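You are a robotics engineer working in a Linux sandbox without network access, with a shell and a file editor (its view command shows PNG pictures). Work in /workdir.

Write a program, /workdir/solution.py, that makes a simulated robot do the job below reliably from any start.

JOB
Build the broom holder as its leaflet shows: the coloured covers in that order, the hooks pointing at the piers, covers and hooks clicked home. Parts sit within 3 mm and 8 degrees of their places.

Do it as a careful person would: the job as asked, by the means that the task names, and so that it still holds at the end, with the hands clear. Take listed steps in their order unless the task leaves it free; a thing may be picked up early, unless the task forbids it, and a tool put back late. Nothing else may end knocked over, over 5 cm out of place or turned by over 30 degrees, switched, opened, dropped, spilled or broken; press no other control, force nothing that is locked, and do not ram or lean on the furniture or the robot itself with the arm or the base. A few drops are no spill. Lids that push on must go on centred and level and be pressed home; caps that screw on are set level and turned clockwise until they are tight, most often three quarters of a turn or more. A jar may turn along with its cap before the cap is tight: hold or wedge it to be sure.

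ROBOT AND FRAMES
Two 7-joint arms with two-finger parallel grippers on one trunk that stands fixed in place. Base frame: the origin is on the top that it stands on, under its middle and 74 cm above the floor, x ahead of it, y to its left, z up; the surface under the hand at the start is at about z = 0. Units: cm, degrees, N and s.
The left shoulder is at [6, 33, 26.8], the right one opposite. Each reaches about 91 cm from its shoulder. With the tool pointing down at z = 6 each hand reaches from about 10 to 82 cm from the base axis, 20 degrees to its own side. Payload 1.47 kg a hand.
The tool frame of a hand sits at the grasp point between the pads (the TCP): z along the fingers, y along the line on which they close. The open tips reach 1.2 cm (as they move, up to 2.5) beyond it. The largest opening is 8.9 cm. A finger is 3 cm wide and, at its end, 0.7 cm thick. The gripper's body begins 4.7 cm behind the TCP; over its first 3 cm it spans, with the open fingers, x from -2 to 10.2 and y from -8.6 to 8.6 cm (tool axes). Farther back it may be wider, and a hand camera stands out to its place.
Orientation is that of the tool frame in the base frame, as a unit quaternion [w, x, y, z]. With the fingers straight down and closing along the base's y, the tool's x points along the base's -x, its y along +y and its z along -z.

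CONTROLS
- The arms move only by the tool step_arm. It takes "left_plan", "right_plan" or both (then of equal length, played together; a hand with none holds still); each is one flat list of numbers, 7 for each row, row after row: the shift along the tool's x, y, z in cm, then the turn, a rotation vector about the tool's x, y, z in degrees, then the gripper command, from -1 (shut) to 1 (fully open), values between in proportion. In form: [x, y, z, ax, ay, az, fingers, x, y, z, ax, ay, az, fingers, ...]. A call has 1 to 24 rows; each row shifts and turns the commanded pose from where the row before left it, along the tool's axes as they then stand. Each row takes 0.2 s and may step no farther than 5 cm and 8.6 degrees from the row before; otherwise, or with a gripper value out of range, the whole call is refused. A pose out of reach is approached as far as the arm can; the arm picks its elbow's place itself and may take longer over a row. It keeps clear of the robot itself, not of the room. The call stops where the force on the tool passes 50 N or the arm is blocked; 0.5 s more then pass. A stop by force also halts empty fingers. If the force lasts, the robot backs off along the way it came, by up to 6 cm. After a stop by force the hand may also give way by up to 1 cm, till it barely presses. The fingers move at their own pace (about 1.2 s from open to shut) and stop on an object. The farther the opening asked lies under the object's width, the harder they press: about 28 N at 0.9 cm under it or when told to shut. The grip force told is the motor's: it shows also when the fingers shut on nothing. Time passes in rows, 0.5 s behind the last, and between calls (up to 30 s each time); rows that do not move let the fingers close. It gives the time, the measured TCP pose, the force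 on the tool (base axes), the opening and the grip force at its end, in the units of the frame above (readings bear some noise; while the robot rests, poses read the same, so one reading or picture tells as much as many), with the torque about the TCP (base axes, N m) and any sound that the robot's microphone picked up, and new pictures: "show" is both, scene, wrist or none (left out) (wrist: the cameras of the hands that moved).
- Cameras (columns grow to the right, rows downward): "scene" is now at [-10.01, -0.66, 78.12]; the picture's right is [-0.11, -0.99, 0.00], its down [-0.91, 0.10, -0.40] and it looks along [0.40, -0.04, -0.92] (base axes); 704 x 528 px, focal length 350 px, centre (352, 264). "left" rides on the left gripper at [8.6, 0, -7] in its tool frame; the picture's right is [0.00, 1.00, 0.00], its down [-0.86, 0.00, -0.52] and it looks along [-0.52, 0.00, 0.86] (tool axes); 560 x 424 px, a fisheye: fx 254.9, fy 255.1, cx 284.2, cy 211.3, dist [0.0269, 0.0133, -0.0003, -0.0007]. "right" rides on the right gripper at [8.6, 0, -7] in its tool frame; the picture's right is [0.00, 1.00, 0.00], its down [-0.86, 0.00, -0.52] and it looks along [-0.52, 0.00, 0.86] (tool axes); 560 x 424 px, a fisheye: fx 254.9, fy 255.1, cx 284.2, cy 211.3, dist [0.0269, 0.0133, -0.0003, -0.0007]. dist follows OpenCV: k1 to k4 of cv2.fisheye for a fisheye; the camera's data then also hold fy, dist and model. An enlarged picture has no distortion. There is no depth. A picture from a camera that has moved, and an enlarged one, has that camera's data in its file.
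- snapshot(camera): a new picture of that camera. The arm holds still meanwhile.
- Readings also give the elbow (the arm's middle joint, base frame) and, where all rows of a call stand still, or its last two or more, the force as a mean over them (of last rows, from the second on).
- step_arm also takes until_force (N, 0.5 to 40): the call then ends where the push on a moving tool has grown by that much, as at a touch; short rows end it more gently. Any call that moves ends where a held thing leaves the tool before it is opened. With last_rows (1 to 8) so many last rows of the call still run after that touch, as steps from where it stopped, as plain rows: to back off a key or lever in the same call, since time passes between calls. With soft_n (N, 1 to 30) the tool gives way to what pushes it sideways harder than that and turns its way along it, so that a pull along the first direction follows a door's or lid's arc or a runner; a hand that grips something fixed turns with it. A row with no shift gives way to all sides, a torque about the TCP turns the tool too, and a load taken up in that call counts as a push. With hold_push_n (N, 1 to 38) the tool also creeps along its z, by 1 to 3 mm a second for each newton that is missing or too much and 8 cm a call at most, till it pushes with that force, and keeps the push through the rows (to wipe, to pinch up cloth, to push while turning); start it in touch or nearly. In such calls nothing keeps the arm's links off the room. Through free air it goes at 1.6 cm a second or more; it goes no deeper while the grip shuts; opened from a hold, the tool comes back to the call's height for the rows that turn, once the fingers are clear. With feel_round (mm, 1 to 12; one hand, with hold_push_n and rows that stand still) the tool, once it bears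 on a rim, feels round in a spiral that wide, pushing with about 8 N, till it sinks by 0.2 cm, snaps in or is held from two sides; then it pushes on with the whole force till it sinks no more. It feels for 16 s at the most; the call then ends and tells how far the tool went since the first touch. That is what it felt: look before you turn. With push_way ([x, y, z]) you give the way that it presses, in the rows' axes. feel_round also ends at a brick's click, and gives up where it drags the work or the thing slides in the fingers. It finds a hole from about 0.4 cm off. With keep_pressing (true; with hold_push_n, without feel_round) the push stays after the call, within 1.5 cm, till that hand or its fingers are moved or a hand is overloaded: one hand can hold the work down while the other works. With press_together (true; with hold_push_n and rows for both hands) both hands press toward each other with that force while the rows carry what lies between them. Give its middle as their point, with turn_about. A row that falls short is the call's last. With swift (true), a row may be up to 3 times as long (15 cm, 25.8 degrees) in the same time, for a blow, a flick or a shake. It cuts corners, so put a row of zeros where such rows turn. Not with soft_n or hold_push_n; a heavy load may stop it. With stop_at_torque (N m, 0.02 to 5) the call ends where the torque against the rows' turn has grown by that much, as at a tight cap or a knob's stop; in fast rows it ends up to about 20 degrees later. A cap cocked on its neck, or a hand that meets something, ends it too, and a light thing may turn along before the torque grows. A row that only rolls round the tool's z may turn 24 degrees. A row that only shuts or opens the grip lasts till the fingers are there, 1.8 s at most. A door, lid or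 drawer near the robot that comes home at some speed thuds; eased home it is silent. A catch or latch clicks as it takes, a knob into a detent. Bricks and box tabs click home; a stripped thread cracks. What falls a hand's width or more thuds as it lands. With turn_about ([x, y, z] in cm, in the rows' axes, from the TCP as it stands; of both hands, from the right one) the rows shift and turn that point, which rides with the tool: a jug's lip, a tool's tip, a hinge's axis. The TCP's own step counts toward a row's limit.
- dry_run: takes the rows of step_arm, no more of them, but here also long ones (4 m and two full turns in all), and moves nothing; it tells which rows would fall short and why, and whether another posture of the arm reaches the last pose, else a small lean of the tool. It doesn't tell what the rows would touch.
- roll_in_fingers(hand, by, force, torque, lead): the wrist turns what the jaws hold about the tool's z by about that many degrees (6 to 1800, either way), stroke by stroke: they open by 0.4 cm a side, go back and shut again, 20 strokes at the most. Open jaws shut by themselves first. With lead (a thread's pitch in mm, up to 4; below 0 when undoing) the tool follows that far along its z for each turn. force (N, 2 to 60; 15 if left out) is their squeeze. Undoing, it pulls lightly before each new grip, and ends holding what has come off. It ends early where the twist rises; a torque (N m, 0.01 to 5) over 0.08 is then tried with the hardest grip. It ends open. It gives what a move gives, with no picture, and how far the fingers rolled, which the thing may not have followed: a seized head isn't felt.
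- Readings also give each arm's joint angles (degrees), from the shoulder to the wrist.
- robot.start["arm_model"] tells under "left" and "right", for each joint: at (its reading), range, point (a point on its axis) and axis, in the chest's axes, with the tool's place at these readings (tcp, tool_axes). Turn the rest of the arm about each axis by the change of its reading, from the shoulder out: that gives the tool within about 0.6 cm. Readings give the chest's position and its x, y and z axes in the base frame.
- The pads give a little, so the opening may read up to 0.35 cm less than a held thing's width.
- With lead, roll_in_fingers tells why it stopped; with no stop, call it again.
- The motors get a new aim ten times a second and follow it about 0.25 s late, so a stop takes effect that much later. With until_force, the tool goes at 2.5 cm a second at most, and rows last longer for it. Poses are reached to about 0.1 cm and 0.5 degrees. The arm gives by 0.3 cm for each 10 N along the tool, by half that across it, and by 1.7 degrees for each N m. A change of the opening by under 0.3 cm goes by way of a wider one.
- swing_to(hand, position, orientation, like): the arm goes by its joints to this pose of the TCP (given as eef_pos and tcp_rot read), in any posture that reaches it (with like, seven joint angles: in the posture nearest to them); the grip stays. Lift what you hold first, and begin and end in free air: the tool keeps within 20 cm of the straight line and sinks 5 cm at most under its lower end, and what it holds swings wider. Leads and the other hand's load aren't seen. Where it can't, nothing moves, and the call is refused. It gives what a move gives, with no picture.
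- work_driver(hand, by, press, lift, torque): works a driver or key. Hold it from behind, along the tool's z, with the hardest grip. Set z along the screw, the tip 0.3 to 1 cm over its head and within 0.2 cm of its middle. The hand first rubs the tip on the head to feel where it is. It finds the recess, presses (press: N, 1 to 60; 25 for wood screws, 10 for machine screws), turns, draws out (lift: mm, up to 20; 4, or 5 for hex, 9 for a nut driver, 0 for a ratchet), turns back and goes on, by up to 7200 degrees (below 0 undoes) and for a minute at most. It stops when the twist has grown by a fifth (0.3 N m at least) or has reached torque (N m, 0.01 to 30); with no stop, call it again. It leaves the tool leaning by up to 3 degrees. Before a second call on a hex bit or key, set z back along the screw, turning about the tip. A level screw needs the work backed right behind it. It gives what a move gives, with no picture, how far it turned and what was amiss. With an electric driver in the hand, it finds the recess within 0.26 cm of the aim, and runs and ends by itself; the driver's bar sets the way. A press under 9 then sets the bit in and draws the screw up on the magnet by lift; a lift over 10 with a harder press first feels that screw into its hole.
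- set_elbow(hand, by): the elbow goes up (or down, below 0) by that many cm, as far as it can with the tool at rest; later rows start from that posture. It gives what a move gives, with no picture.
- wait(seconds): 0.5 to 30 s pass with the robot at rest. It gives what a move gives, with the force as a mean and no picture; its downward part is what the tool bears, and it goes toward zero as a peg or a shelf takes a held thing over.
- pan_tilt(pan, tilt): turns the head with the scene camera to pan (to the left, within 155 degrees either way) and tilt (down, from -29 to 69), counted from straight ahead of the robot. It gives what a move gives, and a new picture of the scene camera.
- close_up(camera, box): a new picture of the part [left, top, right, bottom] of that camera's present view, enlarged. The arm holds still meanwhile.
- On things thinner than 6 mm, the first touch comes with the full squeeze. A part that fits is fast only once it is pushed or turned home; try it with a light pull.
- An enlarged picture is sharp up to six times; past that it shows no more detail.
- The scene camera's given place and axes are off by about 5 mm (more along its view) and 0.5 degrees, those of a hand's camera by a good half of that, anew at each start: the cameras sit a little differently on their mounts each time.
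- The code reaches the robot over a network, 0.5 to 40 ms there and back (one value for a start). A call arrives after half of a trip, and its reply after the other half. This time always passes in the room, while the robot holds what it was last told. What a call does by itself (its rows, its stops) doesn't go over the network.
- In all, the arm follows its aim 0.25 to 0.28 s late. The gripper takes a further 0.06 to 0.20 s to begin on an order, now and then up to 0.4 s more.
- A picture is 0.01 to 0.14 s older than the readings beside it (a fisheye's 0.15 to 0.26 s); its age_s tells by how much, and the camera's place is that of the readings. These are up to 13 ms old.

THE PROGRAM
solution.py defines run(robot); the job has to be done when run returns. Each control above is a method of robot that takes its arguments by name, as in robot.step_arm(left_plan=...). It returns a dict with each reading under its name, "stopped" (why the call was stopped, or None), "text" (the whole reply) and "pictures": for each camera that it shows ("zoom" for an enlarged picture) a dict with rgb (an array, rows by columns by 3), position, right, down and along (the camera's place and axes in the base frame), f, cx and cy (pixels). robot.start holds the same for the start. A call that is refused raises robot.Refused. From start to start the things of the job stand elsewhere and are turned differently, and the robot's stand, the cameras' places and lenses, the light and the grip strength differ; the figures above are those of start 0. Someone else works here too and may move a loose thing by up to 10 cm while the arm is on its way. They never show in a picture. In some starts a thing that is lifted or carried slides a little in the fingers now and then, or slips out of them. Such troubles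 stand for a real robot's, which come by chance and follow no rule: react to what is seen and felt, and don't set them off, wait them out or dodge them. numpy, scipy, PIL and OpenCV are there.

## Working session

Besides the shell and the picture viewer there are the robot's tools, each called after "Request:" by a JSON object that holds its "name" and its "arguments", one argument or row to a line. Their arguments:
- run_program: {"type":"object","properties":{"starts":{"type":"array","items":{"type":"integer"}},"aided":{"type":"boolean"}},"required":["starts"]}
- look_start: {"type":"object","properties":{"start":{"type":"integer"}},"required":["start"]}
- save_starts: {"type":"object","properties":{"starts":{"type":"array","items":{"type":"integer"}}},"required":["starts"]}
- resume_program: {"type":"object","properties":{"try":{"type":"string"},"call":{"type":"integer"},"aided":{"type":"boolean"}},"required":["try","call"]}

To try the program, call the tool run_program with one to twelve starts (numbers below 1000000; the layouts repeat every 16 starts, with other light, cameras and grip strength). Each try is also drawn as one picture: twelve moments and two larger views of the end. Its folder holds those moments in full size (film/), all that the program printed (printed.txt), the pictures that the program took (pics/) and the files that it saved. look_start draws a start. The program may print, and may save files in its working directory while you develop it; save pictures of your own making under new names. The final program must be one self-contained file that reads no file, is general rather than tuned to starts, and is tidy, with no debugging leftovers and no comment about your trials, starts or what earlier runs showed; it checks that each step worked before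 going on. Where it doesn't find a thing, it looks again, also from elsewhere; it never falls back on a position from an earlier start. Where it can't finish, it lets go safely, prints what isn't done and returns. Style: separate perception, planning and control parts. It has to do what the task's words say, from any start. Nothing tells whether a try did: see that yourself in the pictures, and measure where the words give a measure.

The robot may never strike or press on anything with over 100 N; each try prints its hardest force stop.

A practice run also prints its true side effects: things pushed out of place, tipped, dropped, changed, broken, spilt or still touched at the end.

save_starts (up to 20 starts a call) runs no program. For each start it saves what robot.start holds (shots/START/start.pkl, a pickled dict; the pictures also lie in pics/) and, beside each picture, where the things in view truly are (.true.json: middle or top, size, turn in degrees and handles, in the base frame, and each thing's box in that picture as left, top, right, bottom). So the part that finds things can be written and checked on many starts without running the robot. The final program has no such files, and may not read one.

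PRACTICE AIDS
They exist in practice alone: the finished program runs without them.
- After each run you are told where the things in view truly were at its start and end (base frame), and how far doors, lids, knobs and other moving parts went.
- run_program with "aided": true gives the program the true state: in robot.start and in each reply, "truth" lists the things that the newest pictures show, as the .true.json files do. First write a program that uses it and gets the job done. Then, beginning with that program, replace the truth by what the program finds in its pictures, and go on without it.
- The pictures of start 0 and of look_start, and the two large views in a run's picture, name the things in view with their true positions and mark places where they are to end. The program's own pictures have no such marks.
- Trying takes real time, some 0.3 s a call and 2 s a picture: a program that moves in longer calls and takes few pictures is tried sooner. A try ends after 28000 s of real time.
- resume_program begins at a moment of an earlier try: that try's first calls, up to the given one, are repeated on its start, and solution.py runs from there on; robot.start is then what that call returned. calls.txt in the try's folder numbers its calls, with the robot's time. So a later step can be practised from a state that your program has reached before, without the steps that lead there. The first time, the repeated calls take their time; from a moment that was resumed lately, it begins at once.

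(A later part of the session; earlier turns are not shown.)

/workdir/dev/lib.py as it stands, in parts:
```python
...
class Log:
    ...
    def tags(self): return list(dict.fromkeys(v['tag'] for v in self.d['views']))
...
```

```bash
cd /workdir && cat src/d_search.py; cat dev/s1.py; cat dev/lib.py
```

```text
# --------------------------------------------------------------------------
# Perception 2: colours, and finding things in a top view made of many pictures
# --------------------------------------------------------------------------

def ramp(value, zero, one):
    return np.clip((value - zero) / (one - zero), 0, 1)


def log_colours(view):
    """Log brightness, redness and blueness of every pixel."""
    red, green, blue = np.log(view.image + 4).transpose(2, 0, 1)
    return np.dstack([green, red - green, blue - green])


def open_pixels(view, solids=()):
    """Which pixels show neither the hand nor one of these solids."""
    coarse = np.mgrid[2:view.size[1]:4, 2:view.size[0]:4][::-1].transpose(1, 2, 0)
    pixels = coarse.reshape(-1, 2).astype(float)
    shut = view.hidden(view.screens + list(solids), pixels) | ~view.inside(pixels)
    shut = ndimage.binary_dilation(shut.reshape(coarse.shape[:2]), iterations=2)
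    return cv2.resize((~shut).astype(np.float32), tuple(view.size), interpolation=cv2.INTER_NEAREST) * (1 - view.veil)


def learn_table_hue(views):
    """Set each camera's table hue from wide views, which mostly show the table."""
    for source in {view.source for view in views}:
        hues = [log_colours(view)[open_pixels(view) > 0][::7, 1:] for view in views if view.source is source]
        hues = np.vstack(hues)
        source.table_hue = np.median(hues, 0)
        for radius in (0.1, 0.05, 0.05):
            source.table_hue = np.median(hues[np.linalg.norm(hues - source.table_hue, axis=1) < radius], 0)


class Tints:
    """A picture's colours relative to the table's, and how much (0 to 1) each pixel looks like a material."""

    TRAY_LIGHT, TRAY_HUE = -0.3, np.array([-0.18, 0.27])

    def __init__(self, view, screens=()):
        self.view, self.open = view, open_pixels(view, screens)
        colours = log_colours(view)
        hue = colours[..., 1:] - view.source.table_hue
        light = colours[..., 0]
        table, tray = ((np.linalg.norm(hue - h, axis=-1) < 0.06) & (self.open > 0) for h in (0, self.TRAY_HUE))
        levels = np.concatenate([light[table], light[tray] - self.TRAY_LIGHT, [np.median(light)]])
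        self.light = (light - np.percentile(levels, 60)).astype(np.float32)
        self.red, self.blue = hue.astype(np.float32).transpose(2, 0, 1)

    def oddness(self):
        """How much each pixel differs from what is round it; steel has no colour of its own, but shows so."""
        view = self.view
        shrink = min(1.0, 10 * (view.camera[2, 3] + 1) / view.lens.f[0])
        small = cv2.resize(view.image, None, fx=shrink, fy=shrink, interpolation=cv2.INTER_AREA)
        change = np.abs(np.log((small + 4) / (cv2.medianBlur(small.round().astype(np.uint8), 23) + 4.0))).mean(-1)
        return cv2.resize(ndimage.grey_closing(change, 4), tuple(view.size)).astype(np.float32)

    def of(self, material):
        light, red, blue = self.light, self.red, self.blue
        cool, grey = blue - red, np.hypot(red + 0.06, blue - 0.14)
        factors = {
            'tray': lambda: (ramp(cool, 0.24, 0.36), ramp(cool, 0.85, 0.7), ramp(blue, 0.05, 0.15)),
            'white': lambda: (ramp(light + 2 * blue, 0.15, 0.35), ramp(cool, 0.3, 0.2), ramp(light, -0.3, -0.1)),
            'wood': lambda: (ramp(red, 0.15, 0.3), ramp(blue, -0.05, -0.15), ramp(red + blue, -0.4, -0.2)),
            'black': lambda: (ramp(light + 4 * np.clip(grey, 0.02, 0.11), 0.02, -0.22), ramp(grey, 0.24, 0.14)),
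            'dark': lambda: (ramp(light + 4 * np.clip(grey, 0.02, 0.16), 0.0, -0.4), ramp(cool + 0.2 * light, 0.32, 0.18),
                             ramp(red, 0.5, 0.3)),
            'steel': lambda: (ramp(self.oddness(), 0.03, 0.12),),
            'red': lambda: (ramp(red, 0.3, 0.55), ramp(red + blue, 0.3, 0.5)),
            'yellow': lambda: (ramp(blue, -0.25, -0.45), ramp(red, -0.15, 0), ramp(red + blue, -0.1, -0.3)),
            'green': lambda: (ramp(red, -0.2, -0.4), ramp(blue, 0.1, 0)),
            'blue': lambda: (ramp(blue, 0.36, 0.48), ramp(light, -1.2, -0.9))}
        return functools.reduce(np.multiply, factors[material]())


class TopView:
    """The table from above, put together from many views."""

    STEP = 0.25
    CORNER, SIZE = np.array([-4.0, -74.0]), (304, 592)

    def __init__(self, views, screens):
        self.views = views
        self.tints = [Tints(view, screens) for view in views]
        self.cells = self.CORNER + self.STEP * np.moveaxis(np.indices(self.SIZE), 0, -1)

    def layers(self, z, *materials):
        """How much each cell at this height looks like each material; 0 where too few views show it."""
        points = np.dstack([self.cells, np.full(self.SIZE, z)]).astype(np.float32)
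        total, weights = np.zeros((len(materials), *self.SIZE), np.float32), np.zeros(self.SIZE, np.float32)
        for tints in self.tints:
            pixels, ray = tints.view.project(points), points - tints.view.camera[:3, 3]
            steep = (ray[..., 2] ** 2 / (ray ** 2).sum(-1)) ** 2
            weight = lookup(tints.open, pixels) * tints.view.inside(pixels) * steep
            total += [weight * lookup(tints.of(material), pixels) for material in materials]
            weights += weight
        return total / np.maximum(weights, 0.25)

    def footprint(self, solids, margin=0.0):
        """The cells under these solids, or within a margin of them."""
        mask = np.zeros(self.SIZE, np.uint8)
        for solid in solids:
            corners = np.round((solid.corners[:, :2] - self.CORNER) / self.STEP).astype(np.int32)
            cv2.fillConvexPoly(mask, cv2.convexHull(corners[:, ::-1].copy()), 1)
        return cv2.distanceTransform(1 - mask, cv2.DIST_L2, 3) * self.STEP <= margin

    def peaks(self, score, least, apart, most):
        """The cells of the highest scores, some cm apart."""
        score, found = score.copy(), []
        while len(found) < most and score.max() > least:
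            found.append(np.unravel_index(score.argmax(), score.shape))
            score[np.linalg.norm(self.cells - self.cells[found[-1]], axis=-1) < apart] = -np.inf
        return found

    def rectangles(self, layer, half, border, yaws, most, least=0.3):
        """Level poses at which a rectangle is filled by the layer and the border round it is not."""
        reach = int(np.hypot(*np.add(half, border)) / self.STEP) + 1
        window = self.STEP * np.moveaxis(np.mgrid[-reach:reach + 1, -reach:reach + 1], 0, -1)
        scores = []
        for yaw in yaws:
            out = (np.abs(window @ turn(Z, yaw)[:2, :2]) - half).max(-1)
            inner, outer = out < 0, (out >= 0) & (out < border)
            scores.append(cv2.filter2D(layer, -1, inner / inner.sum() - outer / outer.sum()))
        best = np.argmax(scores, 0)
        return [shift(*self.cells[cell], 0) @ turn(Z, yaws[best[cell]])
                for cell in self.peaks(np.max(scores, 0), least, 1.6 * min(half), most)]


def best_fit(views, shape, guesses, doubt, reaches, others=()):
    """The best of the fits from some guesses: its pose (None without guesses) and its share of edges seen."""
    fits = [fit_shape(views, shape, guess, doubt, reaches, others) for guess in guesses]
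    return max(fits, key=lambda fit: fit[1], default=(None, 0.0))


def both_ways(poses):
    return [T @ turn(Z, angle) for T in poses for angle in (0, 180)]


def find_leaflet(top):
    strips = top.rectangles(top.layers(1.5, 'white')[0], (2.0, 21.0), 2.0, np.arange(-24, 25, 2), 3, 0.15)
    guesses = [T @ shift(-2.5, 0, 0) for T in strips]
    return best_fit(top.views, LEAFLET, guesses, level_doubt(3, 0.05, 5), (2.0, 1.0, 0.5, 0.3))[0]


def align_rail(views, shape, T, radius):
    """The rail's pose near T, set by its outline and then by its details, and the share of the details' edges seen."""
    doubt, details = level_doubt(1, 0.001, 3), Shape(shape.solids, None, shape.marks[1:])
    T = fit_shape(views, shape, T, doubt, (0.6 * radius, 0.4))[0]
    T = fit_shape(views, shape, slid(views, details, T, radius), doubt, (0.4, 0.2, 0.1))[0]
    return T, fit_shape(views, details, T, doubt, (0.2,))[1]


def find_rail(top, shape=RAIL, last=None):
    """The rail's pose, or None; each view has its own vote on how it lies.

    A rail that was seen before has not been turned round, but what is fitted to it blurs its outline.
    """
    layer = top.layers(2.5, 'white', 'wood', *() if last is None else ('black', *COLOURS)).max(0)
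    guesses = both_ways(top.rectangles(layer, (19.5, 4.8), 1.5, np.arange(0, 180, 3), 2, 0.2))
    if last is not None:
        guesses = [best_fit(top.views, shape, [T @ shift(*offset) for offset in grid(2.2, 3)], level_doubt(2, 0.001, 4),
                            (1.2, 0.6, 0.3))[0] for T in guesses + [last] if T[:3, 0] @ last[:3, 0] > 0]
    votes = [sum(align_rail([view], shape, T, 2.0)[1] for view in top.views) for T in guesses]
    return align_rail(top.views, shape, guesses[np.argmax(votes)], 2.0)[0] if guesses else None


def find_trays(top):
    """The poses of the axles' tray and of the hooks' tray, or None."""
    guesses = top.rectangles(top.layers(1.2, 'tray')[0], TRAY_HALF, 1.5, np.arange(0, 180, 3), 2)
    if len(guesses) < 2:
        return None
    fits = [[best_fit(top.views, shape, both_ways([guess]), level_doubt(1, 0.005, 3), (0.8, 0.5, 0.3, 0.2))
             for guess in guesses] for shape in TRAYS]
    k = int(fits[1][1][1] + fits[0][0][1] < fits[1][0][1] + fits[0][1][1])
    return fits[0][k][0], fits[1][1 - k][0]


def read_leaflet(views, leaflet):
    """The covers' colours from left to right in the leaflet's plan view, or None."""
    step = 0.1
    cells = np.mgrid[27:41.5:step, 1.5:8:step, :1][..., 0].transpose(1, 2, 0)
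    points = carry(leaflet @ SHEET, cells)
    total, weights = np.zeros((len(COLOURS), *cells.shape[:2])), np.zeros(cells.shape[:2])
    for view in views:
        tints, pixels = Tints(view), view.project(points)
        weight = lookup(tints.open, pixels) * view.inside(pixels) * view.scale(points.mean((0, 1))) ** 4
        total += [weight * lookup(tints.of(colour), pixels) for colour in COLOURS]
        weights += weight
    maps = ndimage.gaussian_filter(total / np.maximum(weights, 1), (0, 0.3 / step, 0.3 / step))
    spots = np.array([cells[np.unravel_index(layer.argmax(), layer.shape)][:2] for layer in maps])
    order = np.argsort(spots[:, 0])
    in_a_row = np.ptp(spots[:, 1]) < 1.0 and np.diff(spots[order, 0]).min() > 1.2
    return [COLOURS[k] for k in order] if in_a_row and maps.max((1, 2)).min() > 0.25 else None


def find_cloths(top, free):
    """Hulls round the coloured patches that are too large to be covers."""
    coloured = (top.layers(1.0, *CLOTH_COLOURS).max(0) > 0.5) & free
    labels, count = ndimage.label(ndimage.binary_opening(coloured, iterations=2))
    patches = [top.cells[labels == k + 1] for k in range(count)]
    return [Solid([[*cell, z] for cell in patch[ConvexHull(patch).vertices] for z in (-9, CLOTH_Z)])
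            for patch in patches if len(patch) * top.STEP ** 2 > 50]


def veil_cloth(view):
    """Leave out what a view shows of a cloth, which may hang over a part."""
    tints = Tints(view)
    view.veil = (np.max([tints.of(colour) for colour in CLOTH_COLOURS], 0) > 0.5).astype(np.float32)


def long_streaks(layer, length):
    """The part of a layer that runs on straight for this many cells."""
    streaks = np.zeros_like(layer)
    for angle in np.radians(np.arange(0, 180, 6)):
        reach = np.round(length / 2 * np.array([np.cos(angle), np.sin(angle)])).astype(int)
        line = np.zeros((length + 1, length + 1), np.uint8)
        cv2.line(line, tuple((length // 2 - reach).tolist()), tuple((length // 2 + reach).tolist()), 1)
        streaks = np.maximum(streaks, cv2.morphologyEx(layer, cv2.MORPH_OPEN, line))
    return streaks


def find_spots(top, material, free, most):
    """Points at which something small of a material may be, the likeliest first."""
    heights = np.array([0.9, 1.6, 2.6, 3.6])
    layers = np.array([ndimage.gaussian_filter(top.layers(z, material)[0], 0.45 / top.STEP) for z in heights])
    score = (layers.max(0) + layers.mean(0)) / 2
    score -= long_streaks(score, 40)
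    score *= free & (score == ndimage.maximum_filter(score, 5))
    return [np.append(top.cells[cell], np.average(heights, weights=layers[:, cell[0], cell[1]] ** 2))
            for cell in top.peaks(score, 0.18, 2.6, most)]


class Volume:
    """How much the space round a point looks like a material from all views at once."""

    STEP, SIZE = 0.15, np.array([64, 64, 64])

    def __init__(self, views, material, point, others):
        self.corner = np.append(point[:2] - self.STEP * self.SIZE[:2] / 2, max(point[2] - 5, -0.3))
        self.points = self.corner + self.STEP * np.moveaxis(np.indices(self.SIZE), 0, -1)
        flat = self.points.reshape(self.SIZE[0], -1, 3)
        total, weights = np.zeros((2, *flat.shape[:2]))
        for view in views:
            tints, pixels = Tints(view), view.project(flat)
            weight = lookup(tints.open, pixels) * view.inside(pixels)
            total += weight * np.log(0.15 + 0.85 * lookup(cv2.blur(tints.of(material), (3, 3)), pixels))
            weights += weight
        values = np.exp(total / np.maximum(weights, 1)) * (weights > 1.5)
        self.values = values.reshape(self.SIZE).astype(np.float32)
        self.put(others, 0.35)
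        self.values[self.points[..., 2] < -0.1] = -1

    def put(self, solids, value):
        self.values[Obstacles(solids).clearance(self.points, 0.1, table=False) < 0] = value

    def fill(self, axes, places, points):
        """The mean value at some points, for each of the axes (3 x 3) with each of its places."""
        world = (points @ axes.transpose(0, 2, 1))[:, None] + (places - self.corner)[..., None, :]
        i, j, k = np.moveaxis(np.clip(np.rint(world / self.STEP).astype(np.int32), 0, self.SIZE - 1), -1, 0)
        return self.values[i, j, k].mean(-1)

    def poses(self, kind, most):
        """Some distinct poses in which a part fills the volume best, with how well they do."""
        core, body = core_and_body(kind.shape)
        lattice, values = self.points[8:-8:2, 8:-8:2, ::2].reshape(-1, 3), self.values[8:-8:2, 8:-8:2, ::2].ravel()
        places = lattice[np.argsort(-values)[:min(400, max((values > 0.6).sum(), 20))]]
        axes = distinct_turns(kind)
        coarse = np.vstack([self.fill(some, places[None], body[::len(body) // 32]) for some in np.array_split(axes, 12)])
        random, found = np.random.default_rng(0), []
        for k in np.argsort(-coarse.max(1))[:30]:
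            R, place = axes[k], places[coarse[k].argmax()]
            for scale in (1, 1, 0.7, 0.5, 0.35, 0.25):
                spread = scale * random.normal(size=(80, 6)) * (np.arange(80) > 0)[:, None]
                Rs, moved = Rotation.from_rotvec(0.12 * spread[:, 3:]).as_matrix() @ R, place + 0.13 * spread[:, :3]
                fills = self.fill(Rs, moved[:, None], body)[:, 0]
                R, place = Rs[fills.argmax()], moved[fills.argmax()]
            found.append((fills.max(), frame(*R.T, place) @ shift(*-core)))
        return distinct(kind, found, most)


def misfit(kind, A, B):
    """How far apart the middles of two poses of a part are, and by what angle they differ at the least."""
    traces = np.einsum('sij,ij->s', A[:3, :3] @ kind.symmetries[:, :3, :3], B[:3, :3])
    angle = np.degrees(np.arccos(np.clip((traces.max() - 1) / 2, -1, 1)))
    if len(kind.symmetries) > 4:
        angle = np.degrees(np.arccos(min(abs(A[:3, 2] @ B[:3, 2]), 1)))
    return np.linalg.norm(carry(A, kind.shape.middle) - carry(B, kind.shape.middle)), angle


def alike(kind, A, B, distance, angle):
    return (np.array(misfit(kind, A, B)) < (distance, angle)).all()


def distinct(kind, scored, most):
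    """The best of some scored poses of a part, without those that are like a better one."""
    best = []
    for score, T in sorted(scored, key=lambda item: -item[0]):
        if len(best) < most and all(not alike(kind, T, other, 0.5, 20) for _, other in best):
            best.append((score, T))
    return best


@functools.lru_cache(maxsize=None)
def core_and_body(shape):
    """A point deep in the shape, and points just under its surface, counted from that point."""
    points = [p + 0.1 * unit(solid.corners.mean(0) - p) for solid in shape.solids for p in [skin(solid, 0.5)]]
    core = shape.middle * Z
    return core, np.vstack(points) - core


@functools.lru_cache(maxsize=None)
def distinct_turns(kind):
    """Turns that come within about 15 degrees of every way in which the part can lie."""
    tips = [turn(Z, yaw) @ turn(X, tilt) for tilt in range(0, 181, 18)
            for yaw in np.arange(0, 360, 360 / max(round(20 * np.sin(np.radians(tilt))), 1))
            if tilt <= 90 or len(kind.symmetries) == 1]
    spins = range(0, 720 // max(len(kind.symmetries), 2), 20)
    return np.array([(tip @ turn(Z, spin))[:3, :3] for tip in tips for spin in spins])


FREE_DOUBT = [0.5, 0.5, 0.5, 12, 12, 12]


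def axle_guesses(views, point, others, most=8):
    """Poses near a point in which an axle, standing or lying level, would have the edges that the views show."""
    around, offsets, found = Obstacles(others), grid(4.0, 55), []
    rests = [UPRIGHT] + [turn(Z, yaw) @ shift(0, 2.45, 0.4) @ turn(X, 90) for yaw in range(0, 180, 7)]
    for floor, rest in itertools.product((0.0, TRAY_FLOOR, PLATE_Z), rests):
        T = shift(*point[:2], floor) @ rest
        axis = carry(T, np.outer([0.3, 1.4, 2.45, 3.5, 4.6], Z)) + offsets[:, None]
        free = around.clearance(axis, 1.0).min(1) > 0.25
        free &= around.clearance(axis[:, 2] * [1, 1, 0] + Z * (floor - 0.1), 1.0) < 0
        if free.any():
            shown = edges_shown(views, AXLE, T, offsets[free], 0.05, spacing=22.0)
            score = sum(np.log(np.minimum(strength, 0.07).mean(1) + 0.01) for strength in shown) + np.zeros(free.sum())
            found += [(score[k], shift(*offsets[free][k]) @ T) for k in np.argsort(-score)[:6]]
    return [T for _, T in distinct(AXLES, found, most)]


def likeliest_pose(views, volume, kind, point, others):
    """The pose in which a part explains the views best, with its merit: from about 1 up, the part is there."""
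    core, body = core_and_body(kind.shape)

    def judged(guess):
        T, share = fit_shape(views, kind.shape, guess, FREE_DOUBT, (0.3, 0.2, 0.1, 0.06), others)
        fill = volume.fill(T[None, :3, :3], carry(T, core)[None, None], body)[0, 0]
        free = Obstacles(others).clearance(carry(T, core + body), 1.0).min()
        may_be_in_hole = abs(T[2, 2]) > 0.97 and carry(T, kind.shape.corners)[:, 2].min() > -0.15
        return share + 0.5 * fill - max(-free - 0.15, 0) * (not may_be_in_hole) - 0.3 * max(free - 0.3, 0), T

    guesses = [T for fill, T in volume.poses(kind, 5) if fill > 0.55]
    fits = [judged(T) for T in guesses + (axle_guesses(views, point, others) if kind is AXLES else [])]
    merit, T = max(fits, key=lambda fit: fit[0], default=(0, None))
    if merit > 0.65:
        variants = [turn(Z, angle) for angle in (-90, -55, -25, 25, 55, 90, 180) if kind is HOOKS]
        variants += [shift(0, 0, along) for along in (-1.0, -0.5, 0.5, 1.0) if kind is AXLES]
        fits += [judged(T @ variant) for variant in variants]
    return max(fits, key=lambda fit: fit[0], default=(0, None))


def find_parts(views, kinds, material, point, others):
    """Yield the kind and pose of each part that lies in any way near a point, from views from several sides."""
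    volume = Volume(views, material, point, others)
    while True:
        fits = [(*likeliest_pose(views, volume, kind, point, others), kind) for kind in kinds]
        merit, T, kind = max(fits, key=lambda fit: fit[0])
        if merit < (1.0 if kind is AXLES else 0.93):
            return
        yield kind, T
        others = others + placed(kind.shape.solids, T)
        volume.put([Solid(carry(T, kind.shape.middle + 1.15 * (kind.shape.corners - kind.shape.middle)))], 0)


def jaw_stiffness(tool, T, sideways, downward, angle):
    """How well a held part's pose is known: the jaws fix it, but for a slide along their faces and a turn between them."""
    x, y, z = tool[:3, :3].T
    swing = np.radians(np.cross(y, T[:3, 3] - carry(tool, (0, 0, 1.5))))
    modes = np.array([[*x * sideways, 0, 0, 0], [*z * sideways, 0, 0, 0], [*(y * y[2] - Z) * downward, 0, 0, 0],
                      [*swing * angle, *y * angle]])
    return np.linalg.inv(modes.T @ modes + np.diag(np.square([0.03] * 3 + [0.7] * 3)))


def shank_to_end(view, T):
    """The pose of a held axle, moved along itself till its free end is at the first edge on its smooth shank."""
    outward, middle = T[:3, 2] * np.sign(T[:3, 2] @ view.tool[:3, 2]), carry(T, AXLE.middle)
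    points, normals, contrast = expected_edges(view, AXLE, T, spacing=3.0)
    end = (np.abs(normals[:, 1]) > 0.8) & ((carry(T, points) - middle) @ outward > 0)
    if end.sum() < 4 or angle_between(outward, middle - view.camera[:3, 3]) < 18:
        return T
    slides = np.arange(-1.0, 2.2, 0.02)
    pixels = view.project(carry(T, points[end]) + slides[:, None, None] * outward)
    edges = np.median(edge_strength(view, pixels, normals[end], contrast[end]), 1) > 0.06
    return shift(*outward * (slides[edges.argmax()] + 0.06)) @ T if edges.any() and not edges[0] else T


def find_load(view, kind, guess, touched_at=None):
    """The pose of a held part; touched_at is the height that a touch suggests for it.

    A slide shows only in the edges that run across the picture, so these alone are judged.
    """
    pivot = view.tool @ shift(0, 0, 1.5)

    def fit(drop, angle):
        start = shift(0, 0, -drop) @ pivot @ turn(Y, angle) @ inverse(pivot) @ guess
        if kind is AXLES:
            start, doubts, reaches = shank_to_end(view, start), (0.02, 0.08, 0.7), (0.08, 0.05)
        else:
            doubts, reaches = (0.12, 0.3, 4) if drop or angle else (0.04, 0.3, 3), (0.3, 0.15, 0.08, 0.05)
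        T = fit_shape([view], kind.shape, start, jaw_stiffness(view.tool, start, *doubts), reaches)[0]
        sighting = Sighting(view, kind.shape, T, 0.05)
        across = sighting.normals[:, 1] ** 2 + 0.02
        merit = across @ sighting.agreement(T) / max(across.sum(), 5)
        if touched_at is not None:
            merit -= (1.5 if kind is AXLES else 0.3) * min(abs(T[2, 3] - touched_at), 0.5)
        return merit - 0.08 * bool(drop or angle) - 0.006 * abs(angle), T

    merit, T = fit(0, 0)
    if touched_at is None and (kind is AXLES or merit > 0.7):
        return T
    drops, angles = ([0], np.arange(-24, 25, 1.5)) if kind is AXLES else (np.arange(-1, 5) * 0.4, np.arange(-3, 4) * 7.5)
    return max([(merit, T), *itertools.starmap(fit, itertools.product(drops, angles))], key=lambda fit: fit[0])[1]


exec(open('/workdir/dev/lib.py').read())
# usage: run tag tag ... : shows the views of these events with the loose parts drawn in
L=Log(sys.argv[1]); ims=[]
for tag in sys.argv[2:]:
    e=next(e for e in L.events if e['tag']==tag); w=L.world(e['before']); w2=L.world(e['after'])
    for v in L.tagged(tag)[:8]:
        parts=[p for p in w.loose+w2.loose if v.point is not None and np.linalg.norm(p.middle-v.point)<6]
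        im=draw(v,[(p.kind.shape,p.pose) for p in parts],size=340,gain=1.5); cv2.putText(im,f'{tag} v{v.index}',(3,14),0,0.45,(0,0,255),1); ims.append(im)
sheet(ims,min(5,len(ims)))
import glob,pickle,sys,time,os
for f in sorted(glob.glob('/workdir/src/*.py')): exec(compile(open(f).read(),f,'exec'))
def q2T(q,p):
    T=shift(*p); T[:3,:3]=Rotation.from_quat([q[1],q[2],q[3],q[0]]).as_matrix(); return T
def draw(view,items,crop=None,size=400,gain=1.0,others=()):
    """items: list of (shape,T); crop: (point, half width cm)"""
    im=np.clip(255*(view.image/255)**(1/gain),0,255).astype(np.uint8)[:,:,::-1].copy()
    if crop is not None:
        c=view.project(np.array(crop[0],float)); w=crop[1]*view.scale(np.array(crop[0],float))
    else: c=view.size/2; w=view.size[0]/2
    s=size/2/w
    M=np.array([[s,0,size/2-s*c[0]],[0,s,size/2-s*c[1]]])
    im=cv2.warpAffine(im,M,(size,size),flags=cv2.INTER_CUBIC)
    for shape,T in items:
        P,n,c_=expected_edges(view,shape,T,others,spacing=max(1.5,4/s))
        for u in view.project(carry(T,P))@M[:,:2].T+M[:,2]:
            x,y=int(round(u[0])),int(round(u[1]))
            if 0<=x<size and 0<=y<size: im[y,x]=(0,255,0); im[y,max(x-1,0)]=(0,255,0)
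    return im
def sheet(ims,cols,path='pics/a.png'):
    ims=list(ims)
    while len(ims)%cols: ims.append(np.zeros_like(ims[0]))
    cv2.imwrite(path,np.vstack([np.hstack(ims[i:i+cols]) for i in range(0,len(ims),cols)]))
np.set_printoptions(precision=3,suppress=True,linewidth=200)
def source(pic,mount):
    c=HandCamera(pic,np.eye(4)); c.mount=mount; return c
def survey(run):
    d=pickle.load(open(sorted(glob.glob(f'/workdir/runs/*{run}/survey.pkl'))[-1],'rb')); m={}
    vs=[]
    for v in d['views']:
        w=View(v['pic'],v['tool'],m.setdefault(v['hand'],source(v['pic'],v['mount'])),placed(finger_solids(v['width'])+PALM[:1],v['tool'])); w.hand=v['hand']; vs.append(w)
    return vs,d
def truth(layout):
    import json
    seen={}
    for c in ['scene','left','right']:
        for t in json.load(open(f'/workdir/shots/{layout%16}/pics/000_{c}.true.json'))['things']: seen[(t['name'],tuple(t['centre']))]=t
    return list(seen.values())
KINDS={k.name:k for k in (AXLES,ROLLERS,COVERS,HOOKS)}
class Log:
    def __init__(self,run):
        self.dir=sorted(glob.glob(f'/workdir/runs/*{run}/log.pkl'))[-1]; self.d=d=pickle.load(open(self.dir,'rb')); self.events=d['events']; self.src={}
    def view(self,k):
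        v=self.d['views'][k]; pic=dict(v['pic'],rgb=cv2.imdecode(v['png'],1)); h=self.d['hands'][v['hand']]
        if v['hand'] not in self.src:
            p0=next(x for x in self.d['views'] if x['hand']==v['hand'])
            self.src[v['hand']]=source(dict(p0['pic'],rgb=np.zeros((424,560,3))),h['mount']); self.src[v['hand']].table_hue=h['hue']
        tool=shift(*(h['offset']-v['offset']))@v['tool']
        w=View(pic,tool,self.src[v['hand']],placed(finger_solids(v['width'])+PALM[:1],tool)); w.index=k; w.hand=v['hand']; w.point=v['point']; w.tag=v['tag']; w.width=v['width']; return w
    def tagged(self,tag): return [self.view(k) for k,v in enumerate(self.d['views']) if v['tag']==tag]
    def tags(self): return list(dict.fromkeys(v['tag'] for v in self.d['views']))
    def world(self,st=None):
        st=st or (self.events[0][1] if isinstance(self.events[0],tuple) else next(e for e in self.events if e['name']=='survey')['after']); s=self.d['start']
        w=World([Arm(s,'left'),Arm(s,'right')])
        w.rail,w.leaflet,w.trays,w.order=st['rail'],st['leaflet'],st['trays'],list(COLOURS); w.cloths=[Solid(c) for c in st['cloths']]
        w.loose=[Part(KINDS[n],T,c) for n,T,c in st['loose']]; w.fitted=[Part(KINDS[n],T,c) for n,T,c in st['fitted']]
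        return w
```

```bash
cd /workdir && python3 dev/s1.py 028_start235 inspect1 inspect194 inspect201
```

```text
Traceback (most recent call last):
  File "/workdir/dev/s1.py", line 9, in <module>
    sheet(ims,min(5,len(ims)))
    ~~~~~^^^^^^^^^^^^^^^^^^^^^
  File "<string>", line 22, in sheet
ZeroDivisionError: integer modulo by zero
```

```bash
cd /workdir && python3 - <<'E'
exec(open('/workdir/dev/lib.py').read())
L=Log('028_start235'); print(L.tags()[:14]); print([ (e['tag']) for e in L.events[:12]])
E
grep -n "inspect#1 \|no travel\|REFUSED" runs/028_start235/trace.txt | head -20; cat src/f_arms.py; grep -n "def look_poses" -A45 src/g_grasps.py
```

```text
['survey0', 'inspect2', 'inspect3', 'inspect4', 'inspect5', 'inspect6', 'inspect7', 'inspect8', 'inspect9', 'confirm13', 'sight_load16', 'sight_rail17', 'insert14', 'confirm23']
['survey0', 'inspect1', 'inspect2', 'inspect3', 'inspect4', 'inspect5', 'inspect6', 'inspect7', 'inspect8', 'inspect9', 'fetch10', 'approach11']
2:[ 159 c68 v20]  inspect#1 [ 15. -32.   2.] black -> [] best 0.00
249:[1564 c755 v192]  REFUSED swing_to right [-2.   0.1 28. ] it found no way there; nothing moved
250:[1565 c756 v192]  REFUSED swing_to right [-2.   0.1 28. ] it found no way there; nothing moved
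251:[1567 c757 v192]  REFUSED swing_to right [-2.   0.1 28. ] it found no way there; nothing moved
252:[1567 c757 v192]  REFUSED swing_to right [ 1.5  0.6 27.9] it found no way there; nothing moved
253:[1570 c759 v192]  REFUSED swing_to right [-2.   0.1 28. ] it found no way there; nothing moved
254:[1571 c760 v192]  REFUSED swing_to right [-2.   0.1 28. ] it found no way there; nothing moved
255:[1572 c761 v192]  REFUSED swing_to right [-2.   0.1 28. ] it found no way there; nothing moved
256:[1572 c761 v192]  REFUSED swing_to right [ 1.5  0.6 27.8] it found no way there; nothing moved
257:[1575 c763 v192]  REFUSED swing_to right [-2.   0.1 28. ] it found no way there; nothing moved
258:[1577 c764 v192]  REFUSED swing_to right [-2.   0.1 28. ] it found no way there; nothing moved
259:[1579 c765 v192]  REFUSED swing_to right [-2.   0.1 28. ] it found no way there; nothing moved
260:[1579 c765 v192]  REFUSED swing_to right [ 1.5  0.6 27.9] it found no way there; nothing moved
261:[1583 c768 v192]  REFUSED swing_to right [-2.   0.1 28. ] it found no way there; nothing moved
262:[1585 c769 v192]  REFUSED swing_to right [-2.   0.1 28. ] it found no way there; nothing moved
263:[1586 c770 v192]  REFUSED swing_to right [-2.   0.1 28. ] it found no way there; nothing moved
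264:[1587 c770 v192]  REFUSED swing_to right [ 1.5  0.6 28.2] it found no way there; nothing moved
265:[1590 c773 v192]    no travel right [ -4.63 -31.76  14.9 ]
266:[1594 c774 v192]    no travel right [ -4.63 -31.76  14.9 ]
267:[1594 c774 v192]    no travel right [ -3.57 -26.13  13.55]
# --------------------------------------------------------------------------
# Planning 1: arm postures and collision-free routes
# --------------------------------------------------------------------------

class Obstacles:
    """The table top and some solids on it."""

    def __init__(self, solids):
        self.solids = list(solids)
        self.boxes = [(solid.corners.min(0), solid.corners.max(0)) for solid in self.solids]

    def clearance(self, points, most, table=True):
        """The free distance round each point, told up to the given most."""
        flat = points.reshape(-1, 3)
        free = np.minimum(flat[:, 2], most) if table else np.full(len(flat), float(most))
        lowest, highest = flat.min(0) - most, flat.max(0) + most
        for solid, (low, high) in zip(self.solids, self.boxes):
            if (low < highest).all() and (high > lowest).all():
                near = np.flatnonzero(((flat > low - most) & (flat < high + most)).all(1))
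                if len(near):
                    free[near] = np.minimum(free[near], solid.clearance(flat[near]))
        return free.reshape(points.shape[:-1])

    def least(self, poses, points, most, table=True):
        """For each pose, the least clearance of these points that ride on it."""
        world = points @ poses[:, :3, :3].transpose(0, 2, 1) + poses[:, None, :3, 3]
        return self.clearance(world, most, table).min(1)


class Arm:
    """Kinematics of one arm, worked for many postures at once."""

    LEVER = 25.0
    WRIST_RADIUS = 4.6

    def __init__(self, start, name):
        model, chest = start['arm_model'][name], frame(*start['chest axes'], start['chest position'])
        self.rest, self.limits = np.array(model['at']), np.array(model['range'])
        self.points = carry(chest, model['point'])
        self.axes = unit(np.array(model['axis']) @ chest[:3, :3].T)
        self.tool = chest @ frame(*model['tool_axes'], model['tcp'])
        self.foot = self.points[0] * [1, 1, 0]
        x, y, _ = self.foot
        self.column = [drum(6.5, 0, 1.4, x, y, corners=16), drum(4.9, 0, 32, x, y, corners=16)]
        self.keep_out = drum(6.9, 3.3, 32, x + 1.7, y)  # from here the robot itself holds its hands back
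        self.other_arm = Solid(np.vstack([ring(10, 18, x, -y, 12), ring(10, 62, x - 2, -0.82 * y, 12)]))  # as it is parked
        self.seeds = np.array([[swivel, -20, -swivel, 120, twist, bend, roll] for roll in (-120, 0, 120)
                               for swivel, twist, bend in ((0, 0, 75), (35, 70, 75), (-35, -70, 75), (0, 150, -40))], float)

    def forward(self, postures):
        """Each joint's point and axis, and the tool's pose."""
        n = len(postures)
        R, t = np.tile(np.eye(3), (n, 1, 1)), np.zeros((n, 3))
        points, axes = np.empty((n, 7, 3)), np.empty((n, 7, 3))
        angles = np.radians(postures - self.rest)[:, :, None, None]
        for i, (point, axis) in enumerate(zip(self.points, self.axes)):
            points[:, i], axes[:, i] = R @ point + t, R @ axis
            K = np.cross(np.eye(3), axis)
            R = R @ (np.eye(3) + np.sin(angles[:, i]) * K + (1 - np.cos(angles[:, i])) * (K @ K))
            t = points[:, i] - R @ point
        moved = np.tile(np.eye(4), (n, 1, 1))
        moved[:, :3, :3], moved[:, :3, 3] = R, t
        return points, axes, moved @ self.tool

    def solve(self, poses, postures, steps=14, tidy=0.0):
        """Postures near the given ones that reach the poses, and whether they do.

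        With tidy, the spare freedom is used to straighten the elbow and to leave the joints' ends.
        """
        q = np.array(postures, float)
        low, high = self.limits[:, 0] + 3, self.limits[:, 1] - 3
        for step in range(steps):
            points, axes, tools = self.forward(q)
            spin = poses[..., :3, :3] @ tools[:, :3, :3].transpose(0, 2, 1)
            sine = 0.5 * (spin - spin.transpose(0, 2, 1))[:, [2, 0, 1], [1, 2, 0]]
            angle = np.arctan2(np.linalg.norm(sine, axis=1), 0.5 * (np.trace(spin, axis1=1, axis2=2) - 1))
            error = np.hstack([poses[..., :3, 3] - tools[:, :3, 3], self.LEVER * angle[:, None] * unit(sine + 1e-12)])
            J = np.concatenate([np.cross(axes, tools[:, None, :3, 3] - points), self.LEVER * axes], 2)
            back = J @ np.linalg.inv(J.transpose(0, 2, 1) @ J + 1.5 * np.eye(6))
            change = np.degrees(back @ error[..., None])
            if tidy and step < steps - 6:
                wish = -tidy * q * [0, 0, 1, 0, 0.3, 0, 0] + np.clip(q, low + 18, high - 18) - q
                change += wish[..., None] - back @ (J.transpose(0, 2, 1) @ wish[..., None])
            change = change[..., 0]
            q = np.clip(q + change / np.maximum(1, np.abs(change).max(1, keepdims=True) / 30), low, high)
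        return q, np.linalg.norm(error, axis=1) < 0.08

    def link_centres(self, postures):
        """Centres of spheres that cover the elbow, the forearm and the wrist, and the tool's pose."""
        points, axes, tools = self.forward(postures)
        elbow, wrist = points[:, 3], points[:, 4]
        forearm = axes[:, 4] * np.sign(((elbow - wrist) * axes[:, 4]).sum(1))[:, None]
        behind = [tools[:, :3, 3] - back * tools[:, :3, 2] for back in (17.0, 21.0, 25.0)]
        centres = [elbow] + [wrist + t * forearm for t in (32, 24, 16, 8, 0)] + behind
        return np.stack(centres, 1), tools

    def link_clearance(self, postures, obstacles, most=4.0):
        centres, _ = self.link_centres(postures)
        return obstacles.clearance(centres, most + self.WRIST_RADIUS).min(1) - self.WRIST_RADIUS

    def strain(self, postures):
        """How awkward each posture is."""
        slack = np.minimum(postures - self.limits[:, 0], self.limits[:, 1] - postures)
        near_end = (np.maximum(0, 1 - slack / 18) ** 2).sum(1)
        stretched = np.maximum(0, 1 - (postures[:, 3] - self.limits[3, 0]) / 40)
        return np.abs(postures) @ [0.002, 0, 0.01, 0, 0.004, 0, 0.001] + 2 * near_end + stretched + 0.6 * (postures[:, 5] < 0)

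    def reach(self, paths, now, obstacles):
        """For each list of tool poses: the best postures that follow it (or None), and their cost."""
        paths = np.array(paths)
        seeds = np.tile(np.vstack([now, self.seeds]), (len(paths), 1, 1))
        wrists = paths[:, 0, :3, 3] - 25 * paths[:, 0, :3, 2] - self.foot
        seeds[:, 1:, 0] += np.sign(self.axes[0, 2]) * heading(wrists.T)[:, None]
        owner = np.repeat(np.arange(len(paths)), seeds.shape[1])
        q, good = self.solve(paths[owner, 0], seeds.reshape(-1, 7), steps=30, tidy=0.3)
        owner, postures = owner[good], q[good][:, None]
        for k in range(1, paths.shape[1]):
            if len(owner):
                q, good = self.solve(paths[owner, k], postures[:, -1], steps=10)
                good &= np.abs(q - postures[:, -1]).max(1) < 45
                owner, postures = owner[good], np.concatenate([postures, q[:, None]], 1)[good]
        best, costs = [None] * len(paths), np.full(len(paths), np.inf)
        if len(owner):
            flat = postures.reshape(-1, 7)
            free = self.link_clearance(flat, obstacles).reshape(len(owner), -1).min(1)
            cost = self.strain(flat).reshape(len(owner), -1).max(1) + 0.5 * (4 - free)
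            cost += 0.002 * np.abs(postures[:, -1] - now).max(1) + np.where(free < 2.0, np.inf, 0)
            for k in np.argsort(-cost):
                if np.isfinite(cost[k]):
                    best[owner[k]], costs[owner[k]] = postures[k], cost[k]
        return best, costs

    def clearance(self, postures, obstacles, riders, most=4.0):
        """The least clearance of the links and of the points that ride on the tool."""
        tools = self.forward(postures)[2]
        return np.minimum(self.link_clearance(postures, obstacles, most), obstacles.least(tools, riders, most))

    def clear_between(self, a, b, obstacles, riders):
        """Whether the joints may go straight from a to b: with 1.5 cm to spare, or nearly as much as at the ends."""
        share = np.linspace(0, 1, int(np.abs(b - a).max() / 3) + 6)[:, None]
        postures = a + share * (b - a)
        free = self.clearance(postures, obstacles, riders)
        tcp = self.forward(postures)[2][:, :3, 3]
        need = [free[end] - 0.3 + 0.15 * np.linalg.norm(tcp - tcp[end], axis=1) for end in (0, -1)]
        return (free >= np.minimum(1.5, np.minimum(*need))).all()

    def above(self, posture):
        """Postures like this one with the tool drawn up into free air."""
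        tool = self.forward(posture[None])[2][0]
        outward = (tool[:3, 3] - self.foot) * [1, 1, 0]
        radius = np.linalg.norm(outward)
        moves = [unit(outward) * (np.clip(radius, 26, far) - radius) + Z * max(height - tool[2, 3], 3)
                 for height, far in ((19, 58), (27, 42))]
        q, good = self.solve(np.array([shift(*move) @ tool for move in moves]), [posture] * len(moves))
        return list(q[good])

    @staticmethod
    def hub(swivel, roll):
        """A posture with the hand drawn in, high above the table."""
        return np.array([swivel, -27, 0, 134, 0, 73, roll], float)

    def routes(self, a, b, obstacles, riders):
        """Lists of postures that lead from a to b clear of the obstacles, the simplest first."""
        known = {}

        def clear(p, q):
            key = (p.tobytes(), q.tobytes())
            if key not in known:
                known[key] = self.clear_between(p, q, obstacles, riders)
            return known[key]

        if clear(a, b):
            yield [b]
        ups, downs = ([[]] + [[q] for q in self.above(end)] for end in (a, b))
        hubs = [[]] + [[self.hub(swivel, (a[6] + b[6]) / 2)] for swivel in ((a[0] + b[0]) / 2, 0, -45)]
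        for hub, up, down in itertools.product(hubs, ups, downs):
            way = [a] + up + hub + down + [b]
            if len(way) > 2 and all(clear(p, q) for p, q in zip(way, way[1:])):
                yield way[1:]

    def legs(self, a, b):
        """The way from a to b, cut into legs on which the tool keeps near a straight line."""
        tcp = self.forward(np.array([a, (a + b) / 2, b]))[2][:, :3, 3]
        bow = tcp[1] - (tcp[0] + tcp[2]) / 2
        if np.linalg.norm(bow) < 12 and tcp[1, 2] > min(tcp[0, 2], tcp[2, 2]) - 3:
            return [b]
        return self.legs(a, (a + b) / 2) + self.legs((a + b) / 2, b)


42:def look_poses(hand, world, point, distance, taken):
43-    """Yield tool poses and postures that show a point from another side than the views taken."""
44-    axes = np.array([facing_down(h, lean) for lean in (-15, 0, 15, 30, 45, 60) for h in range(0, 360, 15)])
45-    sight = (axes @ hand.camera.mount)[:, :3, :3] @ unit(np.array([0, -0.12, 1]))
46-    poses = np.array([camera_at(hand, point - distance * ray, T) for ray, T in zip(sight, axes)])
47-    slant = np.degrees(np.arccos(-sight[:, 2]))
48-    costs = ((slant - 33) / 30) ** 2 + 0.004 * np.array([gap(T, hand.tool)[1] for T in poses])
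49-    for view in taken:
50-        apart = np.degrees(np.arccos(np.clip(sight @ unit(point - view.camera[:3, 3]), -1, 1)))
51-        costs += 4 * np.maximum(0, 1 - apart / 60) ** 2
52-    costs += 0.5 * sum(solid.meets(point, -sight, distance) for solid in world.solids())
53-    costs += 2.0 * world.behind_cloth(point, point - sight)
54-    for solid, aside in itertools.product(world.tall_things(), ring(2.0, 0, corners=4)):
55-        costs += 1.0 * solid.meets(point + aside, -sight, distance)
56-    costs += 0.5 * np.maximum(0, hand.arm.foot[0] - poses[:, 0, 3])
57-    costs[airspace(world, hand).least(poses, hand.riders(), 3.0) < 2.0] = np.inf
58-    for _, (pose,), (posture,) in in_reach(hand, poses[:, None], costs, world):
59-        yield pose, posture
60-
61-
62-def thickness(solids, xs, zs):
63-    """For a grid in x and z, the least and the greatest y of the solids (nan where there is none)."""
64-    cells = np.stack(np.meshgrid(xs, [0.0], zs, [1.0], indexing='ij'), -1)[:, 0, :, 0]
65-    low, high = np.full((2, len(xs), len(zs)), np.nan)
66-    for solid in solids:
67-        slope = np.where(np.abs(solid.planes[:, 1]) < 1e-6, 1e-6, solid.planes[:, 1])
68-        y = -(cells @ solid.planes.T) / slope
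69-        first, last = y[..., slope < 0].max(-1), y[..., slope > 0].min(-1)
70-        low = np.fmin(low, np.where(first < last, first, np.nan))
71-        high = np.fmax(high, np.where(first < last, last, np.nan))
72-    return low, high
73-
74-
75-@dataclass(eq=False)
76-class Grip:
77-    """The tool's pose in a part's frame, the width held, and how poor the hold is."""
78-
79-    pose: np.ndarray
80-    width: float
81-    cost: float
82-
83-
84-def grips_along(shape, axes):
85-    """All grips with the tool in these axes, the firmest first."""
86-    solids = placed(shape.solids, inverse(axes))
87-    corners = carry(inverse(axes), shape.corners)
```

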